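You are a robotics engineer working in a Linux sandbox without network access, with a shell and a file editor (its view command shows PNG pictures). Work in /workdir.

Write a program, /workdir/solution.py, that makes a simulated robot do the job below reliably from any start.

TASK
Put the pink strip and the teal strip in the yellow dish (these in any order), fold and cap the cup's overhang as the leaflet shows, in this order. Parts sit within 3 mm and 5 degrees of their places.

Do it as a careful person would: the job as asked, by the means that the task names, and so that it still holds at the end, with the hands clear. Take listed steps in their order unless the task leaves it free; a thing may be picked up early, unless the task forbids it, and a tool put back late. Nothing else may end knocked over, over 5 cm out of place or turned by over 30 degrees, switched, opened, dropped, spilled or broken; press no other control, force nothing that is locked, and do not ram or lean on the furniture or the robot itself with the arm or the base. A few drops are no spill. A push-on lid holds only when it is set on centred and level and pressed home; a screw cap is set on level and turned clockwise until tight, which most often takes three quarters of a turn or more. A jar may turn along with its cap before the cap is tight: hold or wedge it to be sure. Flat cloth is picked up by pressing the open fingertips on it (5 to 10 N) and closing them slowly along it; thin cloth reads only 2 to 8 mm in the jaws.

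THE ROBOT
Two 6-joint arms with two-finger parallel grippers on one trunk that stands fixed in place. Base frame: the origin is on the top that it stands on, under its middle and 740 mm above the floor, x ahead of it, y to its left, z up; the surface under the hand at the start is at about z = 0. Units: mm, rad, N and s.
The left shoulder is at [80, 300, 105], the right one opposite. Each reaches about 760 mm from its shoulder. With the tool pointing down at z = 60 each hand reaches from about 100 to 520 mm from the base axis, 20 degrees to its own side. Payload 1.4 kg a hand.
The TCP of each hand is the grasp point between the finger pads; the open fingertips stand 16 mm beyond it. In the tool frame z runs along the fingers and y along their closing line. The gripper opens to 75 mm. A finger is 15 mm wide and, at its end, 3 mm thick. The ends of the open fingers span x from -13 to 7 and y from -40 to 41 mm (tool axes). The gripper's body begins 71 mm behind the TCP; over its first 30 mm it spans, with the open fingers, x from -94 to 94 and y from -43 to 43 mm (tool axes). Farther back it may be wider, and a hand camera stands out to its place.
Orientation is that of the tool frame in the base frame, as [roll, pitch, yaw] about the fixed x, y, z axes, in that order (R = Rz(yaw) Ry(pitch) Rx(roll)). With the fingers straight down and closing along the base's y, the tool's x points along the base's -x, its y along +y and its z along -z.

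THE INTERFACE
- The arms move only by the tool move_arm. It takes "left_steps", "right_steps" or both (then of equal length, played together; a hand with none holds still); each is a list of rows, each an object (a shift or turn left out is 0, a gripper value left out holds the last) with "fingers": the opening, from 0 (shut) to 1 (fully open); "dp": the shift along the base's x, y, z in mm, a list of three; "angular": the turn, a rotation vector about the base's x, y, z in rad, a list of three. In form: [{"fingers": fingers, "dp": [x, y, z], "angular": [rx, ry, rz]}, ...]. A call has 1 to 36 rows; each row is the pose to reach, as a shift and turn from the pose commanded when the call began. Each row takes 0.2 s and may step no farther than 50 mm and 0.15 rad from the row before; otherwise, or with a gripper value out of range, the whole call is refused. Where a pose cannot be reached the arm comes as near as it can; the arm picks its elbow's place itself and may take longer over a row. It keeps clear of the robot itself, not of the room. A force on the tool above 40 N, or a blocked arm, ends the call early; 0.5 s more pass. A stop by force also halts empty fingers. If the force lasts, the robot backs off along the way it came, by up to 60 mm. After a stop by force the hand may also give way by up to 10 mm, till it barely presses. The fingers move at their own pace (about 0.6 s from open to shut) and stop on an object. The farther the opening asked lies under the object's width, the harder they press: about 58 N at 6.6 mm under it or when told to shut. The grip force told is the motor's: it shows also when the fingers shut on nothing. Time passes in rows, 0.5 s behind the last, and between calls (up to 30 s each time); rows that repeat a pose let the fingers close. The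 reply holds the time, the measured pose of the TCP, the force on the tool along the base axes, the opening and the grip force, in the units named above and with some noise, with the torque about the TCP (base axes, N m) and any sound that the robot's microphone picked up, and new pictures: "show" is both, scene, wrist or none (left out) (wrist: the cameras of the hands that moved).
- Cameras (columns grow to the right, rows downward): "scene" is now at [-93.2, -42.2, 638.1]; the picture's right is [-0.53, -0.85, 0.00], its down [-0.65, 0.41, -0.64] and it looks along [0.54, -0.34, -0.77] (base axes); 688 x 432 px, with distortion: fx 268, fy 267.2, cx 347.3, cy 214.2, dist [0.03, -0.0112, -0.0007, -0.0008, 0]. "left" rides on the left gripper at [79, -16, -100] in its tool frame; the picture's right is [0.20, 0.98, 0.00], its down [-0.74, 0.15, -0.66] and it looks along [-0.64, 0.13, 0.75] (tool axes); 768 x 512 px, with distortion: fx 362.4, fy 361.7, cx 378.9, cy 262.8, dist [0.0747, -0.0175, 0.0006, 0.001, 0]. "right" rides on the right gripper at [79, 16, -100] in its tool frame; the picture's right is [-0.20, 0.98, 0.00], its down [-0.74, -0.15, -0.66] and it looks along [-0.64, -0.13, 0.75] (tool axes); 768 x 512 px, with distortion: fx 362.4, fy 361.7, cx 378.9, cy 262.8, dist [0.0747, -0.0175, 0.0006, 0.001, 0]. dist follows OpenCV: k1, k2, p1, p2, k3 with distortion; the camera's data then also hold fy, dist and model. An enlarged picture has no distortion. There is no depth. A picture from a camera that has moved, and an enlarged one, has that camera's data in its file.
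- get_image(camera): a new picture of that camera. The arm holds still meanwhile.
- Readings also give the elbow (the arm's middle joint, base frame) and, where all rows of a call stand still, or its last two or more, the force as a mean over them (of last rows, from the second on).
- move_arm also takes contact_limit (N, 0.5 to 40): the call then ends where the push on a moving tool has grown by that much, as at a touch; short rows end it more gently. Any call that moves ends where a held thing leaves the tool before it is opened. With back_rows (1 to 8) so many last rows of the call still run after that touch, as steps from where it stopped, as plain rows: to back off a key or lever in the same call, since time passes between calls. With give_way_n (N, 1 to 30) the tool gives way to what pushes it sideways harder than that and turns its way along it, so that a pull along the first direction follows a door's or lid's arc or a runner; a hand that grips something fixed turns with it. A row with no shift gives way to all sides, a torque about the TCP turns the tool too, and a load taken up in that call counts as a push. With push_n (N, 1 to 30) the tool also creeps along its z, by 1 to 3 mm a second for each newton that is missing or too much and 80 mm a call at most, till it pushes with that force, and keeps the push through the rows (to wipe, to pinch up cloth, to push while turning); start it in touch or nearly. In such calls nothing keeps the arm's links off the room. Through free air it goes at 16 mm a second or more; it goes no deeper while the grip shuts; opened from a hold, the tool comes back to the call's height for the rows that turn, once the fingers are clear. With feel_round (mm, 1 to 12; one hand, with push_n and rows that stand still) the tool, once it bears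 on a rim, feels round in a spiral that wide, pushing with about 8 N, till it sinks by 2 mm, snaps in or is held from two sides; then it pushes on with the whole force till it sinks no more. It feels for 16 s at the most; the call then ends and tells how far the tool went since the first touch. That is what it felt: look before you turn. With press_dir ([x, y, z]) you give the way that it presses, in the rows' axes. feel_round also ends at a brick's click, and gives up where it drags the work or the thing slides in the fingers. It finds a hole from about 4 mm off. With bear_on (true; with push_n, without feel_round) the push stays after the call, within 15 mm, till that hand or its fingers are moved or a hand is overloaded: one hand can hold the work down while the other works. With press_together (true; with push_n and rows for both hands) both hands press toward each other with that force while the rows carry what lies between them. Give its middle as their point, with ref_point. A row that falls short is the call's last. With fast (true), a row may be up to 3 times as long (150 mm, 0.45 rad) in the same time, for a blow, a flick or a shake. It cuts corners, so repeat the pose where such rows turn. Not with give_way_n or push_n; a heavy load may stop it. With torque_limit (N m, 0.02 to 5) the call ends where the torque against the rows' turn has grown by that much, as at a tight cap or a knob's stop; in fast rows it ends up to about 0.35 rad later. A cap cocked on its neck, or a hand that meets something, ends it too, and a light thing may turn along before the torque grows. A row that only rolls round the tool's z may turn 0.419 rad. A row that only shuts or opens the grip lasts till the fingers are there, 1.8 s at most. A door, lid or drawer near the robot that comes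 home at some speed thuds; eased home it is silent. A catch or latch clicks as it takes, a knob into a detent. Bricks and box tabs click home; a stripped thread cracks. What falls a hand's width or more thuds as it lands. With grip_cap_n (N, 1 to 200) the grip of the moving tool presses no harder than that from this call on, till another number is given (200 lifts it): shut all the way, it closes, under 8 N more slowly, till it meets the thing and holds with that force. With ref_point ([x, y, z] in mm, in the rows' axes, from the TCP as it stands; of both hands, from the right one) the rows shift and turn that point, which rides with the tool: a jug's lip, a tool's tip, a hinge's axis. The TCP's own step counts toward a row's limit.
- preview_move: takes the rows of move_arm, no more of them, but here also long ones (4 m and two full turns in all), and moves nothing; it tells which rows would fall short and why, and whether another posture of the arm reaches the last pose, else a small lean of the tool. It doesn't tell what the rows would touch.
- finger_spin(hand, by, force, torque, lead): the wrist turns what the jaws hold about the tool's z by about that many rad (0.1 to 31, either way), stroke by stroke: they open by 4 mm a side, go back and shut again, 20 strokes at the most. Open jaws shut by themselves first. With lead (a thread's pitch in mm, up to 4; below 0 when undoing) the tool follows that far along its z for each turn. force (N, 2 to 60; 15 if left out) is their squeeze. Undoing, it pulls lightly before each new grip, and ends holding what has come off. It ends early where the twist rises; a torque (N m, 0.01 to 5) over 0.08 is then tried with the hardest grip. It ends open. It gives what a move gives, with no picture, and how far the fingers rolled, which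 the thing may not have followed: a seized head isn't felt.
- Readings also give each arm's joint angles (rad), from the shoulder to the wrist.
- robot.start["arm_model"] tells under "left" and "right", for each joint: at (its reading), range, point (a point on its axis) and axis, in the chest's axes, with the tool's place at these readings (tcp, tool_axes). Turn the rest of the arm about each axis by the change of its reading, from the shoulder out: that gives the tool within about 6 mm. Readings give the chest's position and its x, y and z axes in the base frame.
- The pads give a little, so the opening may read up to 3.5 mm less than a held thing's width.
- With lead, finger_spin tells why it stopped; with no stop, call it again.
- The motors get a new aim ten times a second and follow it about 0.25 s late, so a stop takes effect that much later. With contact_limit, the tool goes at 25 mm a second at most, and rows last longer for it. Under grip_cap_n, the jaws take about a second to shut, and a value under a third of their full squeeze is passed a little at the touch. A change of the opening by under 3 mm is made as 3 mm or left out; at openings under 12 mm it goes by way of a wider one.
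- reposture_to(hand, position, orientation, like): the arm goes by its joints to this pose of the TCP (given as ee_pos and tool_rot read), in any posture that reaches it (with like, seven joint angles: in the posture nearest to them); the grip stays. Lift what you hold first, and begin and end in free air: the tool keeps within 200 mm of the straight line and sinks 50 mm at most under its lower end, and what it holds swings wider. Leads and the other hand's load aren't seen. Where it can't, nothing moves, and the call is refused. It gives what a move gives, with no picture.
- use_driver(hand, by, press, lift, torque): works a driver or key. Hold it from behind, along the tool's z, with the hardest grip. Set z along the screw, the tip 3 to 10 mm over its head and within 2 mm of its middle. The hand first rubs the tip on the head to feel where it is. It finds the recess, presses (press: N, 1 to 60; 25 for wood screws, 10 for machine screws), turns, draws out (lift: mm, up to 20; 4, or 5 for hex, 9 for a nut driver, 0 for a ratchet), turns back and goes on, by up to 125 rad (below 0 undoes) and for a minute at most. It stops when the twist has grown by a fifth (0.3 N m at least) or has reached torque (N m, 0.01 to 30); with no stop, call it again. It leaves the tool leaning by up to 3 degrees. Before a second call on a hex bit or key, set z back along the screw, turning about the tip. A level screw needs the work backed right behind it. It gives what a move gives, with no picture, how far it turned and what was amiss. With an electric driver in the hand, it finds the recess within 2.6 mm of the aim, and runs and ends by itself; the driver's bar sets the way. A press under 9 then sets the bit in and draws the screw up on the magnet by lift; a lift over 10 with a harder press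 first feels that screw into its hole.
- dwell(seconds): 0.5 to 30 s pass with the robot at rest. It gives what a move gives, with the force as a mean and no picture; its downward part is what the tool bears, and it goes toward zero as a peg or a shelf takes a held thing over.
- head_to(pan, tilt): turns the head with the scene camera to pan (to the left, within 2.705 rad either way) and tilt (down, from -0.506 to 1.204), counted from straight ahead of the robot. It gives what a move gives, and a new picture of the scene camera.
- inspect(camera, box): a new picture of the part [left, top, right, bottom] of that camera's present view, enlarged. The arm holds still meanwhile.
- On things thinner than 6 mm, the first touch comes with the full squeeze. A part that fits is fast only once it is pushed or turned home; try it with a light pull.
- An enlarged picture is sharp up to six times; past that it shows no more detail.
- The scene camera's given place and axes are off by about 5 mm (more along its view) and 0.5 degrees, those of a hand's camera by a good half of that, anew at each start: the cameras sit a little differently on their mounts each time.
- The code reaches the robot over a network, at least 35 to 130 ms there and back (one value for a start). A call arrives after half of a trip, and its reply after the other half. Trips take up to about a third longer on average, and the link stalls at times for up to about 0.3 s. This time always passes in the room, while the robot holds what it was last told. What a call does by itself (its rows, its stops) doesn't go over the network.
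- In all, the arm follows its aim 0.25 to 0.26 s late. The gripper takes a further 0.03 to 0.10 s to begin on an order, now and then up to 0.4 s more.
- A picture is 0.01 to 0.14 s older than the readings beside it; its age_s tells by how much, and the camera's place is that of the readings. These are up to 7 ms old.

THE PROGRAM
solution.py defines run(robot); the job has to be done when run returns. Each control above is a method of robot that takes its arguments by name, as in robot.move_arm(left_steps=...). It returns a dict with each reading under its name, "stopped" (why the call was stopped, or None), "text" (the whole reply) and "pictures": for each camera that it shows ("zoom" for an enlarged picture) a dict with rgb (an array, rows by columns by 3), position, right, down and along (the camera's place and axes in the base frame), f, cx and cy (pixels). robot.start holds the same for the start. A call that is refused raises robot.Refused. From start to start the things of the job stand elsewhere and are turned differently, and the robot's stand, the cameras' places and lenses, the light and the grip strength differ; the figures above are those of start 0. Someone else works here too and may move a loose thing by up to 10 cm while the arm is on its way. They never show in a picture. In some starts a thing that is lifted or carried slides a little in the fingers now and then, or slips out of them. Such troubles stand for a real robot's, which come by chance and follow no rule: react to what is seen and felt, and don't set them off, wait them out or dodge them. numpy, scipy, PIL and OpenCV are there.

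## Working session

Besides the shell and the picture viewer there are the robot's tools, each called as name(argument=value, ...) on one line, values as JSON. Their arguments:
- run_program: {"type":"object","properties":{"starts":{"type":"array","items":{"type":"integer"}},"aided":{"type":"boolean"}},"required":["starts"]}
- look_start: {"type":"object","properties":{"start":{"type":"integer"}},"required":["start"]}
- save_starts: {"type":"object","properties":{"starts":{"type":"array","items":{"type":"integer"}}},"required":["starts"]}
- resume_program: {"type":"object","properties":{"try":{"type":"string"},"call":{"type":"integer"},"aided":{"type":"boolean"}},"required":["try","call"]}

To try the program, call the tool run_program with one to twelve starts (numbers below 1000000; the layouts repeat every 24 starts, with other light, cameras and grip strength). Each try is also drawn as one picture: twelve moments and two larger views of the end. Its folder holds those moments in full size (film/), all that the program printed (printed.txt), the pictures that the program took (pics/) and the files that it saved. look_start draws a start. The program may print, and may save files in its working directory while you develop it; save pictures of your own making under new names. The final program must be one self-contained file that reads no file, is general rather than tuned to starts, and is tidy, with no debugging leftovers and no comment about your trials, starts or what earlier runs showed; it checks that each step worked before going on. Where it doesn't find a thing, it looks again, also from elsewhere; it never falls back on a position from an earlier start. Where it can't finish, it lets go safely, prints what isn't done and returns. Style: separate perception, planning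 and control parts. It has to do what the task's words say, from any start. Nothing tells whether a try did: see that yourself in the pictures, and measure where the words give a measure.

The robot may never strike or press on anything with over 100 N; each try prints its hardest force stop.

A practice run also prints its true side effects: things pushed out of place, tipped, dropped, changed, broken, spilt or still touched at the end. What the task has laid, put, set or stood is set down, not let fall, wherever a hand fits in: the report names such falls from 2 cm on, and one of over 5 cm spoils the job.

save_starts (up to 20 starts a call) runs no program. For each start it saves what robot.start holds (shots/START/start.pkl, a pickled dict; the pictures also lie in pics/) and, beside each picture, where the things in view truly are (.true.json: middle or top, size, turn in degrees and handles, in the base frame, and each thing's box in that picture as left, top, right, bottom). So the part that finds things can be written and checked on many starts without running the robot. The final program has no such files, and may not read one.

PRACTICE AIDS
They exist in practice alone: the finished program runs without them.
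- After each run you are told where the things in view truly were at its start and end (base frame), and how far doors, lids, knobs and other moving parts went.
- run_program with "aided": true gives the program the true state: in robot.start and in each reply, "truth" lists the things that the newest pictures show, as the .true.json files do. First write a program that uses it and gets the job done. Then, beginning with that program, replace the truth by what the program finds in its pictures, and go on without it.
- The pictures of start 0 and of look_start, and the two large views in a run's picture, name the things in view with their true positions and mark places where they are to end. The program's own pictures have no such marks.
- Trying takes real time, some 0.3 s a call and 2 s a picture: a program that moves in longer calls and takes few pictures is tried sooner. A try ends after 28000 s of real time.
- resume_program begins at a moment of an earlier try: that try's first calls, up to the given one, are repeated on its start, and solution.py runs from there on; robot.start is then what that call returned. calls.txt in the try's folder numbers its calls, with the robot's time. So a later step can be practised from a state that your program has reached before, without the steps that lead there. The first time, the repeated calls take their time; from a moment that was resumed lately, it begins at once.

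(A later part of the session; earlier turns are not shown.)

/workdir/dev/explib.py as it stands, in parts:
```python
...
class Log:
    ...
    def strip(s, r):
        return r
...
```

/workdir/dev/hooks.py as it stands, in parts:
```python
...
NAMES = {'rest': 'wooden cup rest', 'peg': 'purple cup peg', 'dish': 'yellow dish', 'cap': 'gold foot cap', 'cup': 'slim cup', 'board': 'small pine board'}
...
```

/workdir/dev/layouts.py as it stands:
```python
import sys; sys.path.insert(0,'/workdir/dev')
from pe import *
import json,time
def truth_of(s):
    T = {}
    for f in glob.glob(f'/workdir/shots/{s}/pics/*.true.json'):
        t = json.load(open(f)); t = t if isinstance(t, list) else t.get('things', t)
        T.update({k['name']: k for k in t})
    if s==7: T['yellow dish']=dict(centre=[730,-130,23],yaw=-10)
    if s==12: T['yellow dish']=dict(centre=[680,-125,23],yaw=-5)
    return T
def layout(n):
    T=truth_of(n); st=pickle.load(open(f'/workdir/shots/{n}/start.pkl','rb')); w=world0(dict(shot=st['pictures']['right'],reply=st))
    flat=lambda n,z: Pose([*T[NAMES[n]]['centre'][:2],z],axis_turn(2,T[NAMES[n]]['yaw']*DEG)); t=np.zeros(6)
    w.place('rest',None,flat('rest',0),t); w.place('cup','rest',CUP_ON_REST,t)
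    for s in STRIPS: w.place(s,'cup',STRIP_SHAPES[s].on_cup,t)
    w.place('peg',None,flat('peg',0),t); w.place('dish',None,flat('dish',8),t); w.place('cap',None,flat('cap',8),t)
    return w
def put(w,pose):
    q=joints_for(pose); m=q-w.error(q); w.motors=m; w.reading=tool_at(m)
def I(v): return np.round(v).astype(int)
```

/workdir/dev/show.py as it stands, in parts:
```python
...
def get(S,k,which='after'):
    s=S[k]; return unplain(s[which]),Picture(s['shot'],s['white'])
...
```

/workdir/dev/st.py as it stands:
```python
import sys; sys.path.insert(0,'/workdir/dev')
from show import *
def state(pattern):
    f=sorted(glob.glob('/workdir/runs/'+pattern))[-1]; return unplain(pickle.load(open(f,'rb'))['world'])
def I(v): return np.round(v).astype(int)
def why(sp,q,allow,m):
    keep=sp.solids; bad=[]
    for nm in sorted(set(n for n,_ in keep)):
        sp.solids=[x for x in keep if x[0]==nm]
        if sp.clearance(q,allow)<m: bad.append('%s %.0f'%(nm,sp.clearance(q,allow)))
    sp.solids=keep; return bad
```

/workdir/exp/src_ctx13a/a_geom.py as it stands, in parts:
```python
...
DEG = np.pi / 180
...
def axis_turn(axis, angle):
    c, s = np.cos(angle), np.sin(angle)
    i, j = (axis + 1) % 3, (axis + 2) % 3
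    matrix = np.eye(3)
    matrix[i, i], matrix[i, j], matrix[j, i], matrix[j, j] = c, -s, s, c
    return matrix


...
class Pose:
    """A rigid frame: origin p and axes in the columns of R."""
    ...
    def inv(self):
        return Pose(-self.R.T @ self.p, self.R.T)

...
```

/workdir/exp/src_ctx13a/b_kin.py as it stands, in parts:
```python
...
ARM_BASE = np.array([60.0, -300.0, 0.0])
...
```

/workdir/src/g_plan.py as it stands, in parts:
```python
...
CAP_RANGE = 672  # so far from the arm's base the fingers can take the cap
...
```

```bash
cd /workdir && awk '/pick_cup/{f=1} /fold_tabs/{f=0} f' runs/069_start792041/log.txt | cut -c1-210; echo ......; awk '/CHECKPOINT pick_cap/{f=1} f' runs/069_start792041/log.txt | cut -c1-200 | head -40
```

```text
CHECKPOINT pick_cup_cup_96 96
 > pick_cup cup
  > go
      #97 t232 r12 p [ 594.  -268.4  210.3] w 13.7/0 F [2. 0. 1.] off [ 0.2 -0.1 -2.4] dq [ 0  1  2 -1  0  0]
    pic 40 #98 cap(4.0,0.5)[-7. 10. -3.] board(new)[-9.  9.] 
  > check_peg
   > go
      #99 t235 r7 p [ 593.7 -268.   252.4] w 13.7/0 F [-6.  1. -3.] off [-0.   0.4  1. ] dq [ 1 -3  4 -4  2  1]
   > search peg
    > go
      #100 t240 r22 p [ 233.5 -109.3  325.3] w 13.7/0 F [-0. -0.  1.] off [ 0.5 -0.3  0.9] dq [-5  0 -1 -2 -6 -6]
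    pic 41 #101 dish(2.7,0.6) peg(2.9,0.6)[-8.  6.] cap(1.3,0.6)[-7. 10. -3.] rest(3.4,0.6)[-9.  4.] cup(3.0,0.6)[-7.  3.  1.] 
  > examine rest 270
   > go
      #102 t247 r28 p [ 182.9 -202.1  150. ] w 13.7/0 F [-2. -1. -3.] off [-0.2 -0.2  0.1] dq [0 0 0 1 0 1]
    pic 42 #103 dish(2.2,0.3) peg(2.0,0.3)[-8.  6.] cap(2.5,0.3)[-7. 10. -3.] rest(1.9,0.3)[-9.  4.] cup(1.8,0.3)[-7.  3.  1.] 
  > take cup 75.0 200
   > reach cup 75.0
    > go 75.0
      #104 t253 r19 p [ 281.8 -177.1  106.6] w 74.7/0 F [-2. -0. -0.] off [-0.7  0.1  0.5] dq [ 0  0  0  2 -1 -1]
    pic 43 #105 rest(3.3,0.3)[-9.  4.] cup(3.1,0.2)[-7.  3.  1.] 
      #106 t255 r2 p [ 279.2 -176.5  105.5] w 74.7/0 F [2. 0. 0.] off [-0.7  0.9  0.7] dq [ 2  1 -2  3  0  2]
    pic 44 #107 rest(1.6,0.3)[-9.  4.] cup(1.6,0.3)[-7.  3.  1.] 
      #108 t258 r7 p [ 272.6 -172.8   76.1] w 74.7/0 F [0. 0. 1.] off [ 0.  -0.1  0.1] dq [-1  1 -1  1 -1  1]
    pic 45 #109 rest(1.8,0.2)[-9.  4.] cup(1.8,0.2)[-7.  3.  1.] 
      #110 t260 r6 p [ 266.7 -170.5   52.1] w 74.7/0 F [-1. -0.  1.] off [ 0.2 -0.9  0.3] dq [-1  0 -1  1  1  0]
    pic 46 #111 rest(1.7,0.2)[-9.  4.] cup(1.7,0.2)[-7.  3.  1.] 
      #112 t262 r4 p [ 266.2 -170.4   51.8] w 53.5/51 F [ 0. -0. -0.] off [-0.3 -0.8 -0. ] dq [-1  0  1  1  1  0]
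      #113 t264 r6 p [ 274.9 -172.    85. ] w 53.5/51 F [-1.  0. -4.] off [ 4.3  0.6 -1.6] dq [ 1  2 -2 -8  5  2]
    pic 47 #114 cup(1.0,1.1)[-8.  3.  1.] 
CHECKPOINT put_cup_cup_114 114
 > put_cup cup
  > rake_cap
   > check_peg
    > go
      #115 t268 r14 p [ 275.6 -174.9  306.4] w 53.5/51 F [2. 0. 1.] off [-1.3 -2.9 -1.9] dq [ 0  0 -1  7  9 -5]
    > search peg
     > go
      #116 t277 r36 p [ 317.  -176.7  410.9] w 53.5/51 F [ 0. -2. -4.] off [-1.   1.4 -4.2] dq [ -2   1  -1   6 -14  12]
    pic 48 #117 dish(7.5,0.5) peg(5.7,0.5)[-8.  6.] cup(0.1,0.1)[-6.  3.  1.] 
   > examine cap 280
    > go
      #118 t284 r25 p [ 713.4 -280.2  194.1] w 53.5/51 F [-3. -1. -2.] off [-4.3  0.2 -9.5] dq [ 0 -1  4 18 -2 10]
    pic 49 #119 cap(4.7,0.6)[-7. 10. -4.] cup(0.4,0.4)[-7. 12. -0.] 
   > go
      #120 t290 r25 p [ 803.8 -272.   215.3] w 53.5/51 F [-7. -1. -3.] off [ -0.4  -0.3 -11.1] dq [ 0  0  0 25  0 -1]
      #121 t291 r2 p [ 801.9 -268.3  213.6] w 53.5/51 F [ 8.  0. -1.] off [  0.3  -0.8 -16.1] dq [ 0  3  3 22  0 -3]
      #122 t292 r2 p [ 800.6 -267.   221.1] w 53.5/51 F [15. -0. -1.] off [  0.3  -0.2 -13.3] dq [ 0  3 -1 26  1 -3]
      #123 t300 r36 p [ 722.6 -251.4  216.5] w 53.5/51 F [-1. -0. -4.] off [  0.2   1.3 -14.7] dq [ 1  4  2 21  1  0]
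      #124 t301 r1 p [ 722.6 -251.4  216.5] w 53.5/51 F [-0. -0. -3.] off [  0.2   1.3 -14.7] dq [ 1  4  2 21  1  0]
   > examine cap 280
    > go
      #125 t306 r25 p [ 690.8 -255.5  209.7] w 53.5/51 F [-7. -1. -5.] off [-4.5  0.9 -9.9] dq [ 0 -4 16  5 -5  7]
    pic 50 #126 dish(9.5,0.9)[-13.   4.] cap(68.3,3.1)[-14.   9.  -8.] cup(0.5,0.6)[-9. 10. -7.] 
   > go
      #127 t314 r25 p [ 810.  -269.9  222.2] w 53.5/51 F [ 5.  1. -1.] off [  0.2   0.6 -12.7] dq [ 1  7 -8 25  2  0]
      #128 t315 r2 p [ 805.6 -267.6  215.4] w 53.5/50 F [11.  0. -0.] off [ -0.8  -0.4 -16.9] dq [ 0  0 12 15  2 -1]
      #129 t316 r2 p [ 805.3 -266.7  224.6] w 53.5/51 F [-5. -1. -3.] off [ -1.2  -0.5 -11. ] dq [ 0 -2  8 16  1 -2]
      #130 t317 r2 p [ 805.8 -266.2  221.7] w 53.5/51 F [-1.  1. -2.] off [-1.  -0.3 -9.9] dq [ 0  0  1 21  2 -2]
      #131 t318 r2 p [ 805.7 -266.4  220.7] w 53.5/52 F [ 1. -0. -1.] off [-1.  -0.5 -9.9] dq [ 0  0  0 23  2 -2]
      #132 t326 r36 p [ 736.8 -253.   214.3] w 53.5/51 F [-2.  0. -2.] off [ -0.7   0.2 -13.7] dq [ 1  3  1 21  4 -1]
   > examine cap 280
    > go
      #133 t331 r25 p [ 693.6 -257.8  205. ] w 53.5/51 F [-5. -1. -4.] off [-3.7  0.6 -7.1] dq [ 0  1  2 12 -4 11]
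    pic 51 #134 dish(3.7,4.0)[-12.   4.] cap(45.9,8.6)[ -7.  13. -13.] cup(2.4,1.8)[-8. 11. -6.] 
  > go
      #135 t336 r16 p [ 479.2 -172.4  345.2] w 53.5/52 F [-2. -2. -6.] off [-3.  -0.3 -7.8] dq [ 0  2  0 16 -3  6]
    pic 52 #136 peg(3.9,0.5)[-8.  6.] cup(0.3,0.5)[-7.  7.  0.] 
  > go
      #137 t343 r22 p [ 471.7 -131.3  361.7] w 53.5/51 F [-2. -0. -3.] off [-2.5 -1.  -9. ] dq [ 1  2  0 20  1 -1]
    pic 53 #138 cup(1.3,1.2)[-7.  4. -1.] 
      #139 t344 r2 p [ 471.3 -129.   363.7] w 53.5/51 F [4. 2. 2.] off [-2.5 -1.1 -7.4] dq [ 1  1  0 18  3 -2]
      #140 t352 r25 p [ 472.  -126.7  186.2] w 53.5/51 F [-1. -0. -0.] off [-3.   0.2 10.8] dq [  2 -15 -25  52   1   4] | stopped in row 24 (right hand): the force on the tool changed by as much as was asked; 
    pic 54 #141 cup(1.3,1.0)[-8.  6. -1.] 
      #142 t355 r4 p [ 471.9 -126.6  186.3] w 74.5/0 F [ 0. -1.  0.] off [-0.1  0.1  0.1] dq [ 0  0  0  0 -2  0]
  > back_off 70
      #143 t357 r7 p [ 410.9 -154.4  206.8] w 74.5/0 F [2. 1. 1.] off [ 0.2 -0.9  1.2] dq [-1 -2  0 -1  1  1]
    pic 55 #144 cup(2.2,1.3)[-7.  6.  0.] 
......
CHECKPOINT pick_cap_cap_169 169
 > pick_cap cap
  > examine cap 240
   > go
      #170 t438 r31 p [ 669.7 -262.1  124.3] w 0.0/39 F [-3.  1. -1.] off [ 0.7 -0.1  0.1] dq [ 0  4 -8  3  1 -5]
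    pic 64 #171 cap(2.2,0.3)[-6. 10. -4.] 
  > take cap 72.0 25
  < take False
 < pick_cap False
CHECKPOINT pick_cap_cap_171 171
 > pick_cap cap
  > examine cap 240
   > go
      #172 t440 r4 p [ 670.  -262.2  120.9] w 0.0/39 F [ 4. -0.  2.] off [-0.1 -0.5 -1.7] dq [-1  4 -5  4  0 -5]
    pic 65 #173 cap(0.5,0.3)[-6. 10. -4.] 
  > take cap 72.0 25
  < take False
 < pick_cap False
CHECKPOINT pick_cap_cap_173 173
 > pick_cap cap
  > examine cap 240
   > go
      #174 t442 r4 p [ 671.3 -261.5  124.1] w 0.0/39 F [-6. -1. -3.] off [ 0.9 -0.2  0.7] dq [ -1   6 -14   7  -2  -5]
    pic 66 #175 cap(1.1,0.2)[-6. 10. -4.] 
  > take cap 72.0 25
  < take False
 < pick_cap False
CHECKPOINT pick_cap_cap_175 175
 > pick_cap cap
  > examine cap 240
   > go
      #176 t445 r4 p [ 669.5 -261.   120.3] w 0.0/40 F [ 6. -0. -0.] off [-0.4 -0.7 -2.4] dq [-1  5 -5  4 -3 -5]
    pic 67 #177 cap(0.6,0.2)[-6. 10. -3.] 
  > take cap 72.0 25
  < take False
 < pick_cap False
CHECKPOINT pick_cap_cap_177 177
 > pick_cap cap
  > examine cap 240
   > go
```

```bash
cd /workdir && cat src/c_shapes.py; ls dev exp | tr '\n' ' '
```

```text
# ================================================================ models: the things

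CUP_RADIUS, CUP_HALF = 27.0, 82.5  # the cup's z runs from its mouth to its foot
TAB_LENGTH = 10.0
TAB_ANGLES = (22.5 + 45 * np.arange(8)) * DEG
PEG_TOP, FOOT_HEIGHT = 181.0, 195.5  # the cup's foot stands this high once it is on the peg
CUP_ON_PEG = FOOT_HEIGHT - CUP_HALF
CAP_RADIUS, CAP_HEIGHT, CAP_SKIRT = 30.0, 12.0, 5.5  # laid on the foot, its skirt hangs so far over it
DISH_HALF, DISH_FLOOR, DISH_RIM = np.array([100.0, 70.0]), 4.0, 30.0
BOARD_HALF, BOARD_TOP = np.array([105.0, 120.0]), 8.0  # the dish and the cap stand on the board
CUP_ON_REST = Pose((-5, 0, 50), [[0, 0, 1], [0, -1, 0], [1, 0, 0]])
STRIPS = ("pink", "teal")
STRIP_WIDTH, TAIL_LENGTH = 5.9, 17.0
# Where a strip's helix begins (at its tail) and ends on the cup: z and angle.
STRIP_RUNS = {"pink": ((-53.0, 0.15), (65.3, 0.723)), "teal": ((65.0, -0.729), (-58.5, -0.139))}


class Strip:
    """A strip's shape. Its frame stands where the tail's straight part begins: z along the tail, y through its face."""

    def __init__(self, begin, end):
        z, angle = np.linspace(begin, end, 7).T
        outward = np.c_[np.cos(angle), np.sin(angle), 0 * z]
        spine = outward * (CUP_RADIUS + 0.4) + np.outer(z, UP)
        across = unit(np.cross(np.gradient(spine, axis=0, edge_order=2), outward))
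        inward = UP * np.sign(z[-1] - z[0])
        tail, edge = unit(outward[0] - 0.27 * inward), np.cross(inward, outward[0])
        bend = spine[0] + 3.7 * outward[0] - 3.0 * inward
        self.on_cup = Pose(bend, np.array([edge, np.cross(tail, edge), tail]).T)
        spine = np.vstack([bend + tail * TAIL_LENGTH, bend, spine])
        across = np.vstack([edge, edge, across]) * STRIP_WIDTH / 2
        own = self.on_cup.inv()
        self.spine = own(spine)
        edges = np.stack([own(spine - across), own(spine + across)], axis=1)
        self.pieces = [np.vstack(pair) for pair in zip(edges, edges[1:])]


def rounded_rectangle(half, radius, z):
    arc = ring(radius, z, 24)[:7]
    quarter = arc + [half[0] - radius, half[1] - radius, 0]
    return np.vstack([quarter * [a, b, 1] for a in (1, -1) for b in (1, -1)])


def vee_half(x, side):
    """One side of a V-shaped block of the rest."""
    faces = (x - 6, x + 6)
    return np.vstack([corners(faces, (0, 30 * side), (8, 12)), corners(faces, (21 * side, 30 * side), (33,))])


STRIP_SHAPES = {name: Strip(*run) for name, run in STRIP_RUNS.items()}
# Convex pieces whose joint outline is each thing's outline in a picture.
PIECES = {
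    "rest": [corners((-109.8, 109.8), (-49.9, 49.9), (0, 7.9)), corners((-97, -87), (-22, 22), (8, 45))]
            + [vee_half(x, side) for x in (-50, 50) for side in (-1, 1)],
    "board": [corners(*np.outer(BOARD_HALF, (-1, 1)), (0, BOARD_TOP))],
    "cup": [np.vstack([ring(CUP_RADIUS, -CUP_HALF, 48), ring(CUP_RADIUS, CUP_HALF, 48)])],
    "peg": [np.vstack([ring(18, 54.2), ring(22.1, 59.3), ring(22.1, 172.4), ring(16.2, PEG_TOP)])],
    "dish": [np.vstack([rounded_rectangle(DISH_HALF - inset, 13, z)
                        for inset, z in ((2.5, 4.5), (0.2, 9.5), (0, 29.2))])],
    "cap": [np.vstack([ring(29.85, 0, 48), ring(29.85, 10.5, 48), ring(28.4, CAP_HEIGHT, 48)])],
    **{name: shape.pieces for name, shape in STRIP_SHAPES.items()}}
MIDDLES = {name: np.vstack(pieces).mean(axis=0) for name, pieces in PIECES.items()}
# Spheres that cover a thing while it is carried.
LOAD_SPHERES = {
    "cup": beads((0, 0, -68), (0, 0, 76), 30, 7),
    "cap": np.c_[ring(25, 6, 12), np.full(12, 7)],
    **{name: np.c_[shape.spine, np.full(len(shape.spine), 3)] for name, shape in STRIP_SHAPES.items()}}


def solids_of(name, pose):
    """What the arm has to keep clear of, for a thing at this pose."""
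    if name == "rest":
        return [Solid(pose, (-110, -50, 0), (110, 50, 8)), Solid(pose, (-97, -22, 0), (-87, 22, 45)),
                Solid(pose, (-56, -30, 0), (-44, 30, 33)), Solid(pose, (44, -30, 0), (56, 30, 33))]
    if name == "cup":
        return [cylinder(pose, CUP_RADIUS, -CUP_HALF, CUP_HALF + TAB_LENGTH)]
    if name == "peg":
        return [cylinder(pose, 82, 0, 18), cylinder(pose, 22, 0, PEG_TOP)]
    if name == "dish":
        x, y = DISH_HALF
        return [Solid(pose, low + (0,), high + (DISH_RIM,)) for low, high in (
            ((-x, -y), (8 - x, y)), ((x - 8, -y), (x, y)), ((-x, -y), (x, 8 - y)), ((-x, y - 8), (x, y)))]
    if name == "board":
        return [Solid(pose, (*-BOARD_HALF, 0), (*BOARD_HALF, BOARD_TOP))]
    if name == "cap":
        return [cylinder(pose, CAP_RADIUS, 0, CAP_HEIGHT)]
    spine = STRIP_SHAPES[name].spine
    return [Solid(pose, (-3, -1, 0), (3, 1, TAIL_LENGTH)),
            cylinder(pose * Pose(spine[2], turn_onto(UP, spine[-1] - spine[2])), 3, 0, 122)]
dev: armfit.py armfit2.py bundle0.py ed.py explib.py fake.py feas.py fingerfit.py hooks.py layouts.py load.py p0.py pe.py pics.py redo.py replay.py shapefit.py shapeview.py sheet.py show.py st.py summ.py tr.py v.py v0.py zoom.py  exp: all.py b1.py b2.py b3.py b4.py b5.py b6.py b7.py c1.py c2.py c3.py capwin.py e1.py e2.py e3.py e4.py e5.py e6.py e7.py e8.py e9.py inject.py j1.py j2.py j3.py j4.py k1.py rakez.py solution_053.py solution_060.py src_ctx10a src_ctx10b src_ctx10c src_ctx11a src_ctx11b src_ctx12a src_ctx13a src_ctx4 src_ctx6a src_ctx8a src_ctx9a src_ctx9b t20.py t62.py t_530.py t_board.py t_capbias.py t_cuprake.py t_cuprake2.py t_far.py t_far2.py t_far3.py t_height.py t_height2.py t_herd.py t_herd2.py t_indish.py t_indish2.py t_near.py t_near2.py t_near3.py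 t_near4.py t_order.py t_over.py t_print.py t_rake.py t_rake2.py t_rake3.py t_rest.py t_sur.py t_survey.py t_top.py tidy1.py window.py 
```

```bash
cd /workdir && ls -d runs/*_start* | python -c "
import sys,re
for l in sys.stdin:
    n=int(l.strip().split('start')[1])
    if n%24==17: print(l.strip(), open(l.strip()+'/calls.txt').read().count('\n'))
"; cat exp/t_cuprake2.py | head -60
```

```text
runs/015_start41 23
runs/035_start17 210
runs/046_start113 279
runs/047_start137 168
runs/050_start17 233
runs/052_start639305 217
runs/059_start2417 236
runs/060_start180065 203
runs/068_start792041 222
runs/069_start792041 231
from layouts import *
from st import why
for n in range(24):
    w=layout(n)
    if cap_spare_reach(w)>15: continue
    w.forget('pink'); w.forget('teal'); t0=time.time()
    g=next(cup_holds(Space(w,FULL_OPENING)),None)
    if g is None: print(n,'no grasp'); continue
    put(w,w.pose('cup')*g); w.place('cup','tool',g.inv(),np.zeros(6)); w.opening=53; sp=Space(w,53); t1=time.time()
    plan=rake_way(sp,1); t2=time.time()
    vp=next(sp.viewpoints(w.pose('cap').p,280),None)
    o=''
    if plan:
        way,shift=plan; c=way[1]*g.inv(); o='tilt %.0f gap %.0f q2 %.2f shift %.0f'%(np.arccos(c.R[2,2])/DEG, np.linalg.norm((c((0,0,-82.5))-w.pose('cap').p)[:2])-57, joints_for(way[1])[2],np.linalg.norm(shift))
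        w2=w.copy(); w2.place('cap',None,w.pose('cap').shifted(shift),np.zeros(6)); w2.place('cup',None,Pose(w.pose('peg').p+CUP_ON_PEG*UP),np.zeros(6))
        h=next(cap_holds(Space(w2,CAP_OPENING)),None); o+=' caphold %s'%(h is not None and I(np.arccos(-h.R[2,2])/DEG))
    print(n,I(cap_spare_reach(w)),I(g.p),'lean',I(np.arcsin(-g.R[2,2])/DEG),o,'view',vp is not None and (I(np.linalg.norm(vp(CAMERA_AT)-w.pose('cap').p)),I(np.arccos(unit(vp(CAMERA_AT)-w.pose('cap').p)[2])/DEG)),'t %.1f %.1f'%(t1-t0,t2-t1))
```

```bash
cd /workdir && cat dev/layouts.py | head -40; cat dev/load.py; cat exp/t_530.py; ls shots | tr '\n' ' '
```

```text
import sys; sys.path.insert(0,'/workdir/dev')
from pe import *
import json,time
def truth_of(s):
    T = {}
    for f in glob.glob(f'/workdir/shots/{s}/pics/*.true.json'):
        t = json.load(open(f)); t = t if isinstance(t, list) else t.get('things', t)
        T.update({k['name']: k for k in t})
    if s==7: T['yellow dish']=dict(centre=[730,-130,23],yaw=-10)
    if s==12: T['yellow dish']=dict(centre=[680,-125,23],yaw=-5)
    return T
def layout(n):
    T=truth_of(n); st=pickle.load(open(f'/workdir/shots/{n}/start.pkl','rb')); w=world0(dict(shot=st['pictures']['right'],reply=st))
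    flat=lambda n,z: Pose([*T[NAMES[n]]['centre'][:2],z],axis_turn(2,T[NAMES[n]]['yaw']*DEG)); t=np.zeros(6)
    w.place('rest',None,flat('rest',0),t); w.place('cup','rest',CUP_ON_REST,t)
    for s in STRIPS: w.place(s,'cup',STRIP_SHAPES[s].on_cup,t)
    w.place('peg',None,flat('peg',0),t); w.place('dish',None,flat('dish',8),t); w.place('cap',None,flat('cap',8),t)
    return w
def put(w,pose):
    q=joints_for(pose); m=q-w.error(q); w.motors=m; w.reading=tool_at(m)
def I(v): return np.round(v).astype(int)
import pickle, cv2, numpy as np, glob
def load(run):
    S = pickle.load(open(f'/workdir/runs/{run}/shots.pkl', 'rb'))
    for s in S: s['shot'] = dict(s['shot'], rgb=cv2.imdecode(s['shot']['rgb'], 1))
    return S
def sheet(name, imgs, cols=4, width=480):
    ims = [cv2.resize(i, (width, int(width * i.shape[0] / i.shape[1])), interpolation=cv2.INTER_AREA) for i in imgs]
    h = max(i.shape[0] for i in ims); ims = [np.vstack([i, np.zeros((h - i.shape[0], width, 3), np.uint8)]) for i in ims]
    while len(ims) % cols: ims.append(np.zeros_like(ims[0]))
    cv2.imwrite('/workdir/view/' + name, np.vstack([np.hstack(ims[k:k + cols]) for k in range(0, len(ims), cols)])[..., ::-1])
def G():
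    g = {}; exec(''.join(open(f).read() for f in sorted(glob.glob('/workdir/src/*.py'))), g); return g
from st import *
import json
S=load('062_start530350'); white=S[1]['white']
s0=S[0]; w=world0(s0); mount=w.frames['camera'][1]
fs=sorted(glob.glob('/workdir/runs/061_start530350/pics/*_right.png'))
r=S[44]['reply']; dq=np.array(r['right_joint angles'])[[0,1,3,4,5,6]]-joints_for(reading_of(r))
ims={}; keep={}
def shot(k,opening):
    global pic
    j=json.load(open(fs[k][:-3]+'json')); j['rgb']=cv2.imread(fs[k])[...,::-1].copy()
    cam=Pose(j['position'],Rotation.from_matrix(np.array([j['right'],j['down'],j['along']]).T).as_matrix()); r=cam*mount.inv()
    w.follow(joints_for(r)+dq,r,opening); pic=Picture(j,white)
def look(k,opening,wanted=None):
    global w,seen
    shot(k,opening); keep[k]=(w.copy(),pic)
    tr=ag=0
    if 'cup' in w.frames: _,tr,ag=with_cup(w,pic)
    w,seen,missed=observed(w,pic,wanted)
    print(k,sorted(seen),missed or '','marks',tr,ag,'cup',w.pose('cup').p.round(1) if 'cup' in w.frames else '','cam',(w.frames['camera'][1].p-mount.p).round(1),'off',np.degrees(w.offsets).round(1),flush=True)
    ims[k]=draw(w,pic); cv2.putText(ims[k],str(k),(8,30),0,1,(255,255,0),2)
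def learn():
    if 'cup' not in seen: remember_print(w,pic,True); print('   learnt')
def peg(k,o):
    w.doubted=('peg',); look(k,o,'peg'); w.doubted=()
def seize(n,point):
    hold=w.pose('tool').inv()*w.pose(n); w.place(n,'tool',hold.shifted(-hold(point)*[0,1,0]),GRASP_SPREAD[n])
O=STRIP_OPENING
for k in (0,1):
    shot(k,75); w=observed(with_fingertips(w,pic),pic)[0]
look(2,O); look(3,O)
for a,b in ((4,10),(10,14),(14,20),(20,26)):
    peg(a,O); look(a+1,O,'rest'); learn()
    for k in range(a+2,b): look(k,O,'pink')
w.forget('pink')
peg(31,14); look(32,14,'rest'); learn()
for k in range(33,37): look(k,O,'teal')
w.forget('teal'); look(41,14,'dish'); peg(42,14); look(43,14,'rest'); learn()
for k in range(44,48): look(k,75,'cup')
seize('cup',[0,0,22]); look(48,53.3); look(49,53.3,'peg'); look(50,53.3); look(51,53.3)
cup=w.pose('cup'); seat=Pose(w.pose('peg').p+CUP_ON_PEG*UP,turn_onto(cup.R[:,2],UP)@cup.R); w.place('cup','peg',w.pose('peg').inv()*seat,spread((1.2,1.2,0.2),(0.6,0.6,2)))
look(52,75); learn()
for k in range(53,61): look(k,0)
look(61,0,'cap')
for k in range(62,66): look(k,72,'cap')
seize('cap',[0,0,5]); look(66,58.8); look(67,58.8); look(68,58.8,'cup'); look(69,58.8); look(70,58.8,'cup');  look(71,58.8)
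sheet('s.png',[ims[k] for k in (5,6,9,52,53,60,67,68,69)],3,500)
pickle.dump({k:(plain(v[0]) if 'plain' in globals() else None) for k,v in keep.items()},open('/tmp/keep.pkl','wb'))
out=[]
for k in (52,60,67,68,69):
    w_,p_=keep[k]; cur,shown=unrolled(w_,p_); pat,known=w_.cup_print
    f=lambda a,m: np.where(m[...,None],np.clip(170+a*330,0,255),60).astype(np.uint8)
    out+= [f(pat,known),f(cur,shown)] if k in(52,67) else [f(cur,shown)]
    for reach in (36,16,5):
        m,px,tr=print_marks(w_,p_,reach); print(k,reach,len(m),tr)
top=np.hstack(out); top=cv2.resize(top,(1500,int(top.shape[0]*1500/top.shape[1])))
row=np.hstack([cv2.resize(ims[k],(500,333)) for k in (9,67,68)])
cv2.imwrite('view/s.png',np.vstack([top,row])[...,::-1])
for k in (6,7,8,9,13,19,25):
    w_,p_=keep[k]; t=tracked(w_,p_,'pink'); print(k,np.round(agreement(t,p_,'pink'),2))
0 1 10 11 12 13 14 15 16 17 18 19 2 20 21 22 23 3 4 5 6 7 8 9 
```

```bash
cd /workdir && export PYTHONPATH=$PYTHONPATH:dev && cat > exp/t_caps.py <<'E'
from layouts import *
print(ARM_BASE)
for n in range(24):
    T=truth_of(n); c=T[NAMES['cap']]; b=T.get('small pine board')
    if b is None: print(n,'no board',c['centre']); continue
    B=Pose([*b['centre'][:2],0],axis_turn(2,b['yaw']*DEG)); p=B.inv()(np.array(c['centre'],float))
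    print(n,c['centre'],'board',b['centre'][:2],b['yaw'],'to far/right edge',I([105-p[0],120+p[1]]),'corner',I(np.hypot(105-p[0],120+p[1])),'spare',I(CAP_RANGE-np.linalg.norm((np.array(c['centre'])-ARM_BASE)[:2])),{k:v for k,v in c.items() if k in('size','tilt')})
E
python exp/t_caps.py; for r in 050_start17 059_start2417; do echo == $r; awk '/rake_cap/{f=1} /fold_tabs/{f=0} f' runs/$r/log.txt | grep "pic " | cut -c1-150; awk '/CHECKPOINT pick_cap/{f=1} f' runs/$r/log.txt | grep "pic \|<\|DONE\|GIVE" | cut -c1-150 | head -12; done
```

```text
[  60. -300.    0.]
0 [670.0, -292.0, 14.0] board [729.0, -192.0] -2.0 to far/right edge [160  18] corner 161 spare 62 {'size': [60.0, 60.0, 12.0], 'tilt': 0}
1 [709.0, -284.0, 14.0] board [685.0, -170.0] 7.0 to far/right edge [95  4] corner 95 spare 23 {'size': [60.0, 60.0, 12.0], 'tilt': 0}
2 [592.0, -289.0, 14.0] board [672.0, -195.0] -6.0 to far/right edge [175  18] corner 176 spare 140 {'size': [60.0, 60.0, 12.0], 'tilt': 0}
3 [749.0, -289.0, 14.0] board [731.0, -189.0] -23.0 to far/right edge [49 35] corner 60 spare -17 {'size': [60.0, 60.0, 12.0], 'tilt': 0}
4 [734.0, -290.0, 14.0] board [753.0, -182.0] 5.0 to far/right edge [133  14] corner 134 spare -2 {'size': [60.0, 60.0, 12.0], 'tilt': 0}
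5 [615.0, -261.0, 14.0] board [721.0, -195.0] -26.0 to far/right edge [171  14] corner 172 spare 116 {'size': [60.0, 60.0, 12.0], 'tilt': 0}
6 [640.0, -290.0, 14.0] board [703.0, -176.0] 4.0 to far/right edge [176  11] corner 176 spare 92 {'size': [60.0, 60.0, 12.0], 'tilt': 0}
7 no board [654.0, -266.0, 14.0]
8 [804.0, -261.0, 14.0] board [771.0, -180.0] -2.0 to far/right edge [69 40] corner 80 spare -73 {'size': [60.0, 60.0, 12.0], 'tilt': 0}
9 [804.0, -291.0, 14.0] board [738.0, -174.0] -5.0 to far/right edge [29  9] corner 30 spare -72 {'size': [60.0, 60.0, 12.0], 'tilt': 0}
10 [616.0, -254.0, 14.0] board [661.0, -155.0] 8.0 to far/right edge [163  28] corner 166 spare 114 {'size': [60.0, 60.0, 12.0], 'tilt': 0}
11 [761.0, -284.0, 14.0] board [773.0, -188.0] -16.0 to far/right edge [90 24] corner 93 spare -29 {'size': [60.0, 60.0, 12.0], 'tilt': 0}
12 no board [755.0, -275.0, 14.0]
13 [764.0, -277.0, 14.0] board [719.0, -191.0] -4.0 to far/right edge [54 37] corner 66 spare -32 {'size': [60.0, 60.0, 12.0], 'tilt': 0}
14 [650.0, -227.0, 14.0] board [733.0, -176.0] -22.0 to far/right edge [163  42] corner 168 spare 78 {'size': [60.0, 60.0, 12.0], 'tilt': 0}
15 [633.0, -270.0, 13.0] board [722.0, -160.0] -10.0 to far/right edge [174  -4] corner 174 spare 98 {'size': [60.0, 60.0, 12.0], 'tilt': 14}
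16 [755.0, -263.0, 14.0] board [690.0, -168.0] -9.0 to far/right edge [26 36] corner 45 spare -24 {'size': [60.0, 60.0, 12.0], 'tilt': 0}
17 [780.0, -254.0, 13.0] board [687.0, -155.0] 1.0 to far/right edge [14 19] corner 24 spare -49 {'size': [60.0, 60.0, 12.0], 'tilt': 14}
18 [606.0, -292.0, 11.0] board [690.0, -162.0] 0.0 to far/right edge [189 -10] corner 189 spare 126 {'size': [60.0, 60.0, 12.0], 'tilt': 10}
19 [746.0, -239.0, 14.0] board [710.0, -152.0] -14.0 to far/right edge [49 44] corner 66 spare -17 {'size': [60.0, 60.0, 12.0], 'tilt': 0}
20 [816.0, -275.0, 14.0] board [779.0, -191.0] -11.0 to far/right edge [53 45] corner 69 spare -84 {'size': [60.0, 60.0, 12.0], 'tilt': 0}
21 [684.0, -246.0, 14.0] board [766.0, -183.0] -28.0 to far/right edge [148  26] corner 150 spare 46 {'size': [60.0, 60.0, 12.0], 'tilt': 0}
22 [698.0, -280.0, 14.0] board [714.0, -172.0] -13.0 to far/right edge [96 11] corner 97 spare 34 {'size': [60.0, 60.0, 12.0], 'tilt': 0}
23 [749.0, -277.0, 14.0] board [739.0, -158.0] -22.0 to far/right edge [51 13] corner 53 spare -17 {'size': [60.0, 60.0, 12.0], 'tilt': 0}
== 050_start17
    pic 50 #123 cup(2.5,2.0)[-8.  3.  2.] 
    pic 51 #125 dish(7.4,1.0)[-10.  11.] cap(9.1,1.0)[-6. 10. -4.] cup(0.2,0.5)[-7.  7.  0.] 
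    pic 52 #127 dish(3.3,0.5)[-10.  11.] cup(1.8,1.4)[-6.  8. -0.] 
    pic 53 #129 rest(2.7,0.2)[-9.  4.] cup(1.2,1.0)[-6.  2.  3.] 
    pic 54 #131 cup(0.6,0.7)[-6.  6. -0.] 
    pic 55 #133 cup(0.4,0.6)[-7.  3.  1.] peg(new)[-7.  3.] 
    pic 56 #135 cap(4.2,0.5)[-6. 11. -4.] cup(0.2,0.3)[-8. 11.  0.] 
    pic 57 #142 dish(9.4,1.3)[-14.   6.] cap(66.3,5.9)[-12.  10.  -7.] cup(0.2,0.1)[-9. 11. -6.] 
    pic 58 #150 dish(8.9,4.0)[-8.  7.] cup(3.1,2.3)[-7.  9.  2.] MISSED {'cap'}
    pic 59 #152 dish(2.0,1.2)[-10.   5.] cap(62.9,12.3)[-11.   3.   3.] cup(0.1,0.3)[-8.  4.  2.] peg(2.9,0.2)[-8.  4.] 
    pic 60 #154 cap(3.3,0.6)[-10.   2.   2.] cup(0.2,0.4)[-8.  5.  2.] 
    pic 61 #156 cup(0.2,0.3)[-8.  4.  2.] peg(1.3,0.2)[-8.  3.] 
    pic 62 #158 cup(2.2,1.9)[-6.  4.  2.] 
    pic 63 #161 
    pic 64 #164 cup(2.1,1.1)[-8.  4.  0.] 
    pic 75 #199 cap(4.6,0.3)[-8.  5. -1.] 
    pic 76 #201 dish(5.2,0.5)[-10.   7.] cap(92.5,1.3)[-10.   6.   0.] 
   < reach False
  < take False
 < pick_cap False
    pic 77 #204 dish(4.0,0.7)[-10.   7.] cap(2.2,0.6)[-9.  8.  0.] 
    pic 78 #206 cap(3.7,0.4)[-8.  8.  0.] 
    pic 79 #208 cap(0.9,0.1)[-8.  8.  0.] 
    pic 80 #210 cap(4.0,0.3)[-8.  8.  0.] 
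    pic 81 #212 cap(1.9,0.1)[-8.  9.  0.] 
    pic 82 #215 cap(0.4,0.8)[-8. 10.  0.] 
    pic 83 #217 cap(0.0,0.1)[-10.   5.   1.] cup(1.7,0.8)[-8.  5.  0.] 
== 059_start2417
    pic 58 #142 dish(6.8,0.6) peg(4.9,0.6)[-8.  7.] cup(0.1,0.1)[-6.  3.  1.] 
    pic 59 #144 cap(4.5,0.5)[-8. 11. -3.] cup(0.7,0.4)[-7. 12. -1.] 
    pic 60 #151 dish(10.3,0.9)[-13.   4.] cap(68.9,4.6)[-13.   9.  -9.] cup(1.0,0.6)[-9. 10. -8.] 
    pic 61 #157 dish(12.5,1.7)[-15.  -0.] cap(67.7,1.6)[-15.  10. -16.] cup(0.1,0.1)[-10.  11. -14.] 
    pic 62 #163 dish(15.1,2.0)[-17.   0.] cap(68.9,1.7)[-17.  13. -20.] cup(0.2,0.2)[-11.  13. -17.] 
    pic 63 #169 peg(3.3,0.5)[-8.  7.] cup(0.3,0.3)[-7.  8.  0.] 
    pic 64 #171 cup(0.5,0.3)[-7.  5.  0.] 
    pic 65 #174 cup(1.6,1.1)[-7.  7. -0.] 
    pic 66 #177 cup(2.4,0.9)[-7.  7. -0.] 
    pic 75 #204 cap(78.3,5.6)[-4.  8.  2.] 
    pic 76 #206 cap(8.0,0.4)[-5.  9.  1.] 
    pic 77 #209 cap(2.1,0.2)[-5.  9.  1.] 
    pic 78 #211 cap(3.6,0.4)[-6.  9.  0.] 
    pic 79 #214 cap(3.4,0.4)[-6.  9. -0.] 
    pic 80 #216 cap(1.0,0.2)[-6.  9. -0.] 
    pic 81 #219 cap(1.2,1.9)[-6. 10. -4.] 
    pic 82 #221 cap(0.1,0.0)[-6.  7. -1.] cup(1.7,0.1)[-8.  7.  0.] 
    pic 83 #224 cap(0.0,0.0)[-6.  6. -1.] cup(0.9,0.1)[-8.  7.  0.] 
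    pic 84 #226 cap(0.1,0.0)[-6.  7. -1.] cup(0.4,0.1)[-8.  7.  0.] 
    pic 85 #231 dish(2.4,0.3)[-11.   7.] cap(1.2,0.2)[-7.  7. -1.] cup(2.0,0.3)[-8.  7.  0.] 
    pic 86 #236 dish(2.5,0.5) cap(2.1,0.4)[-6.  7. -1.] rest(2.2,0.3)[-9.  4.] 
```

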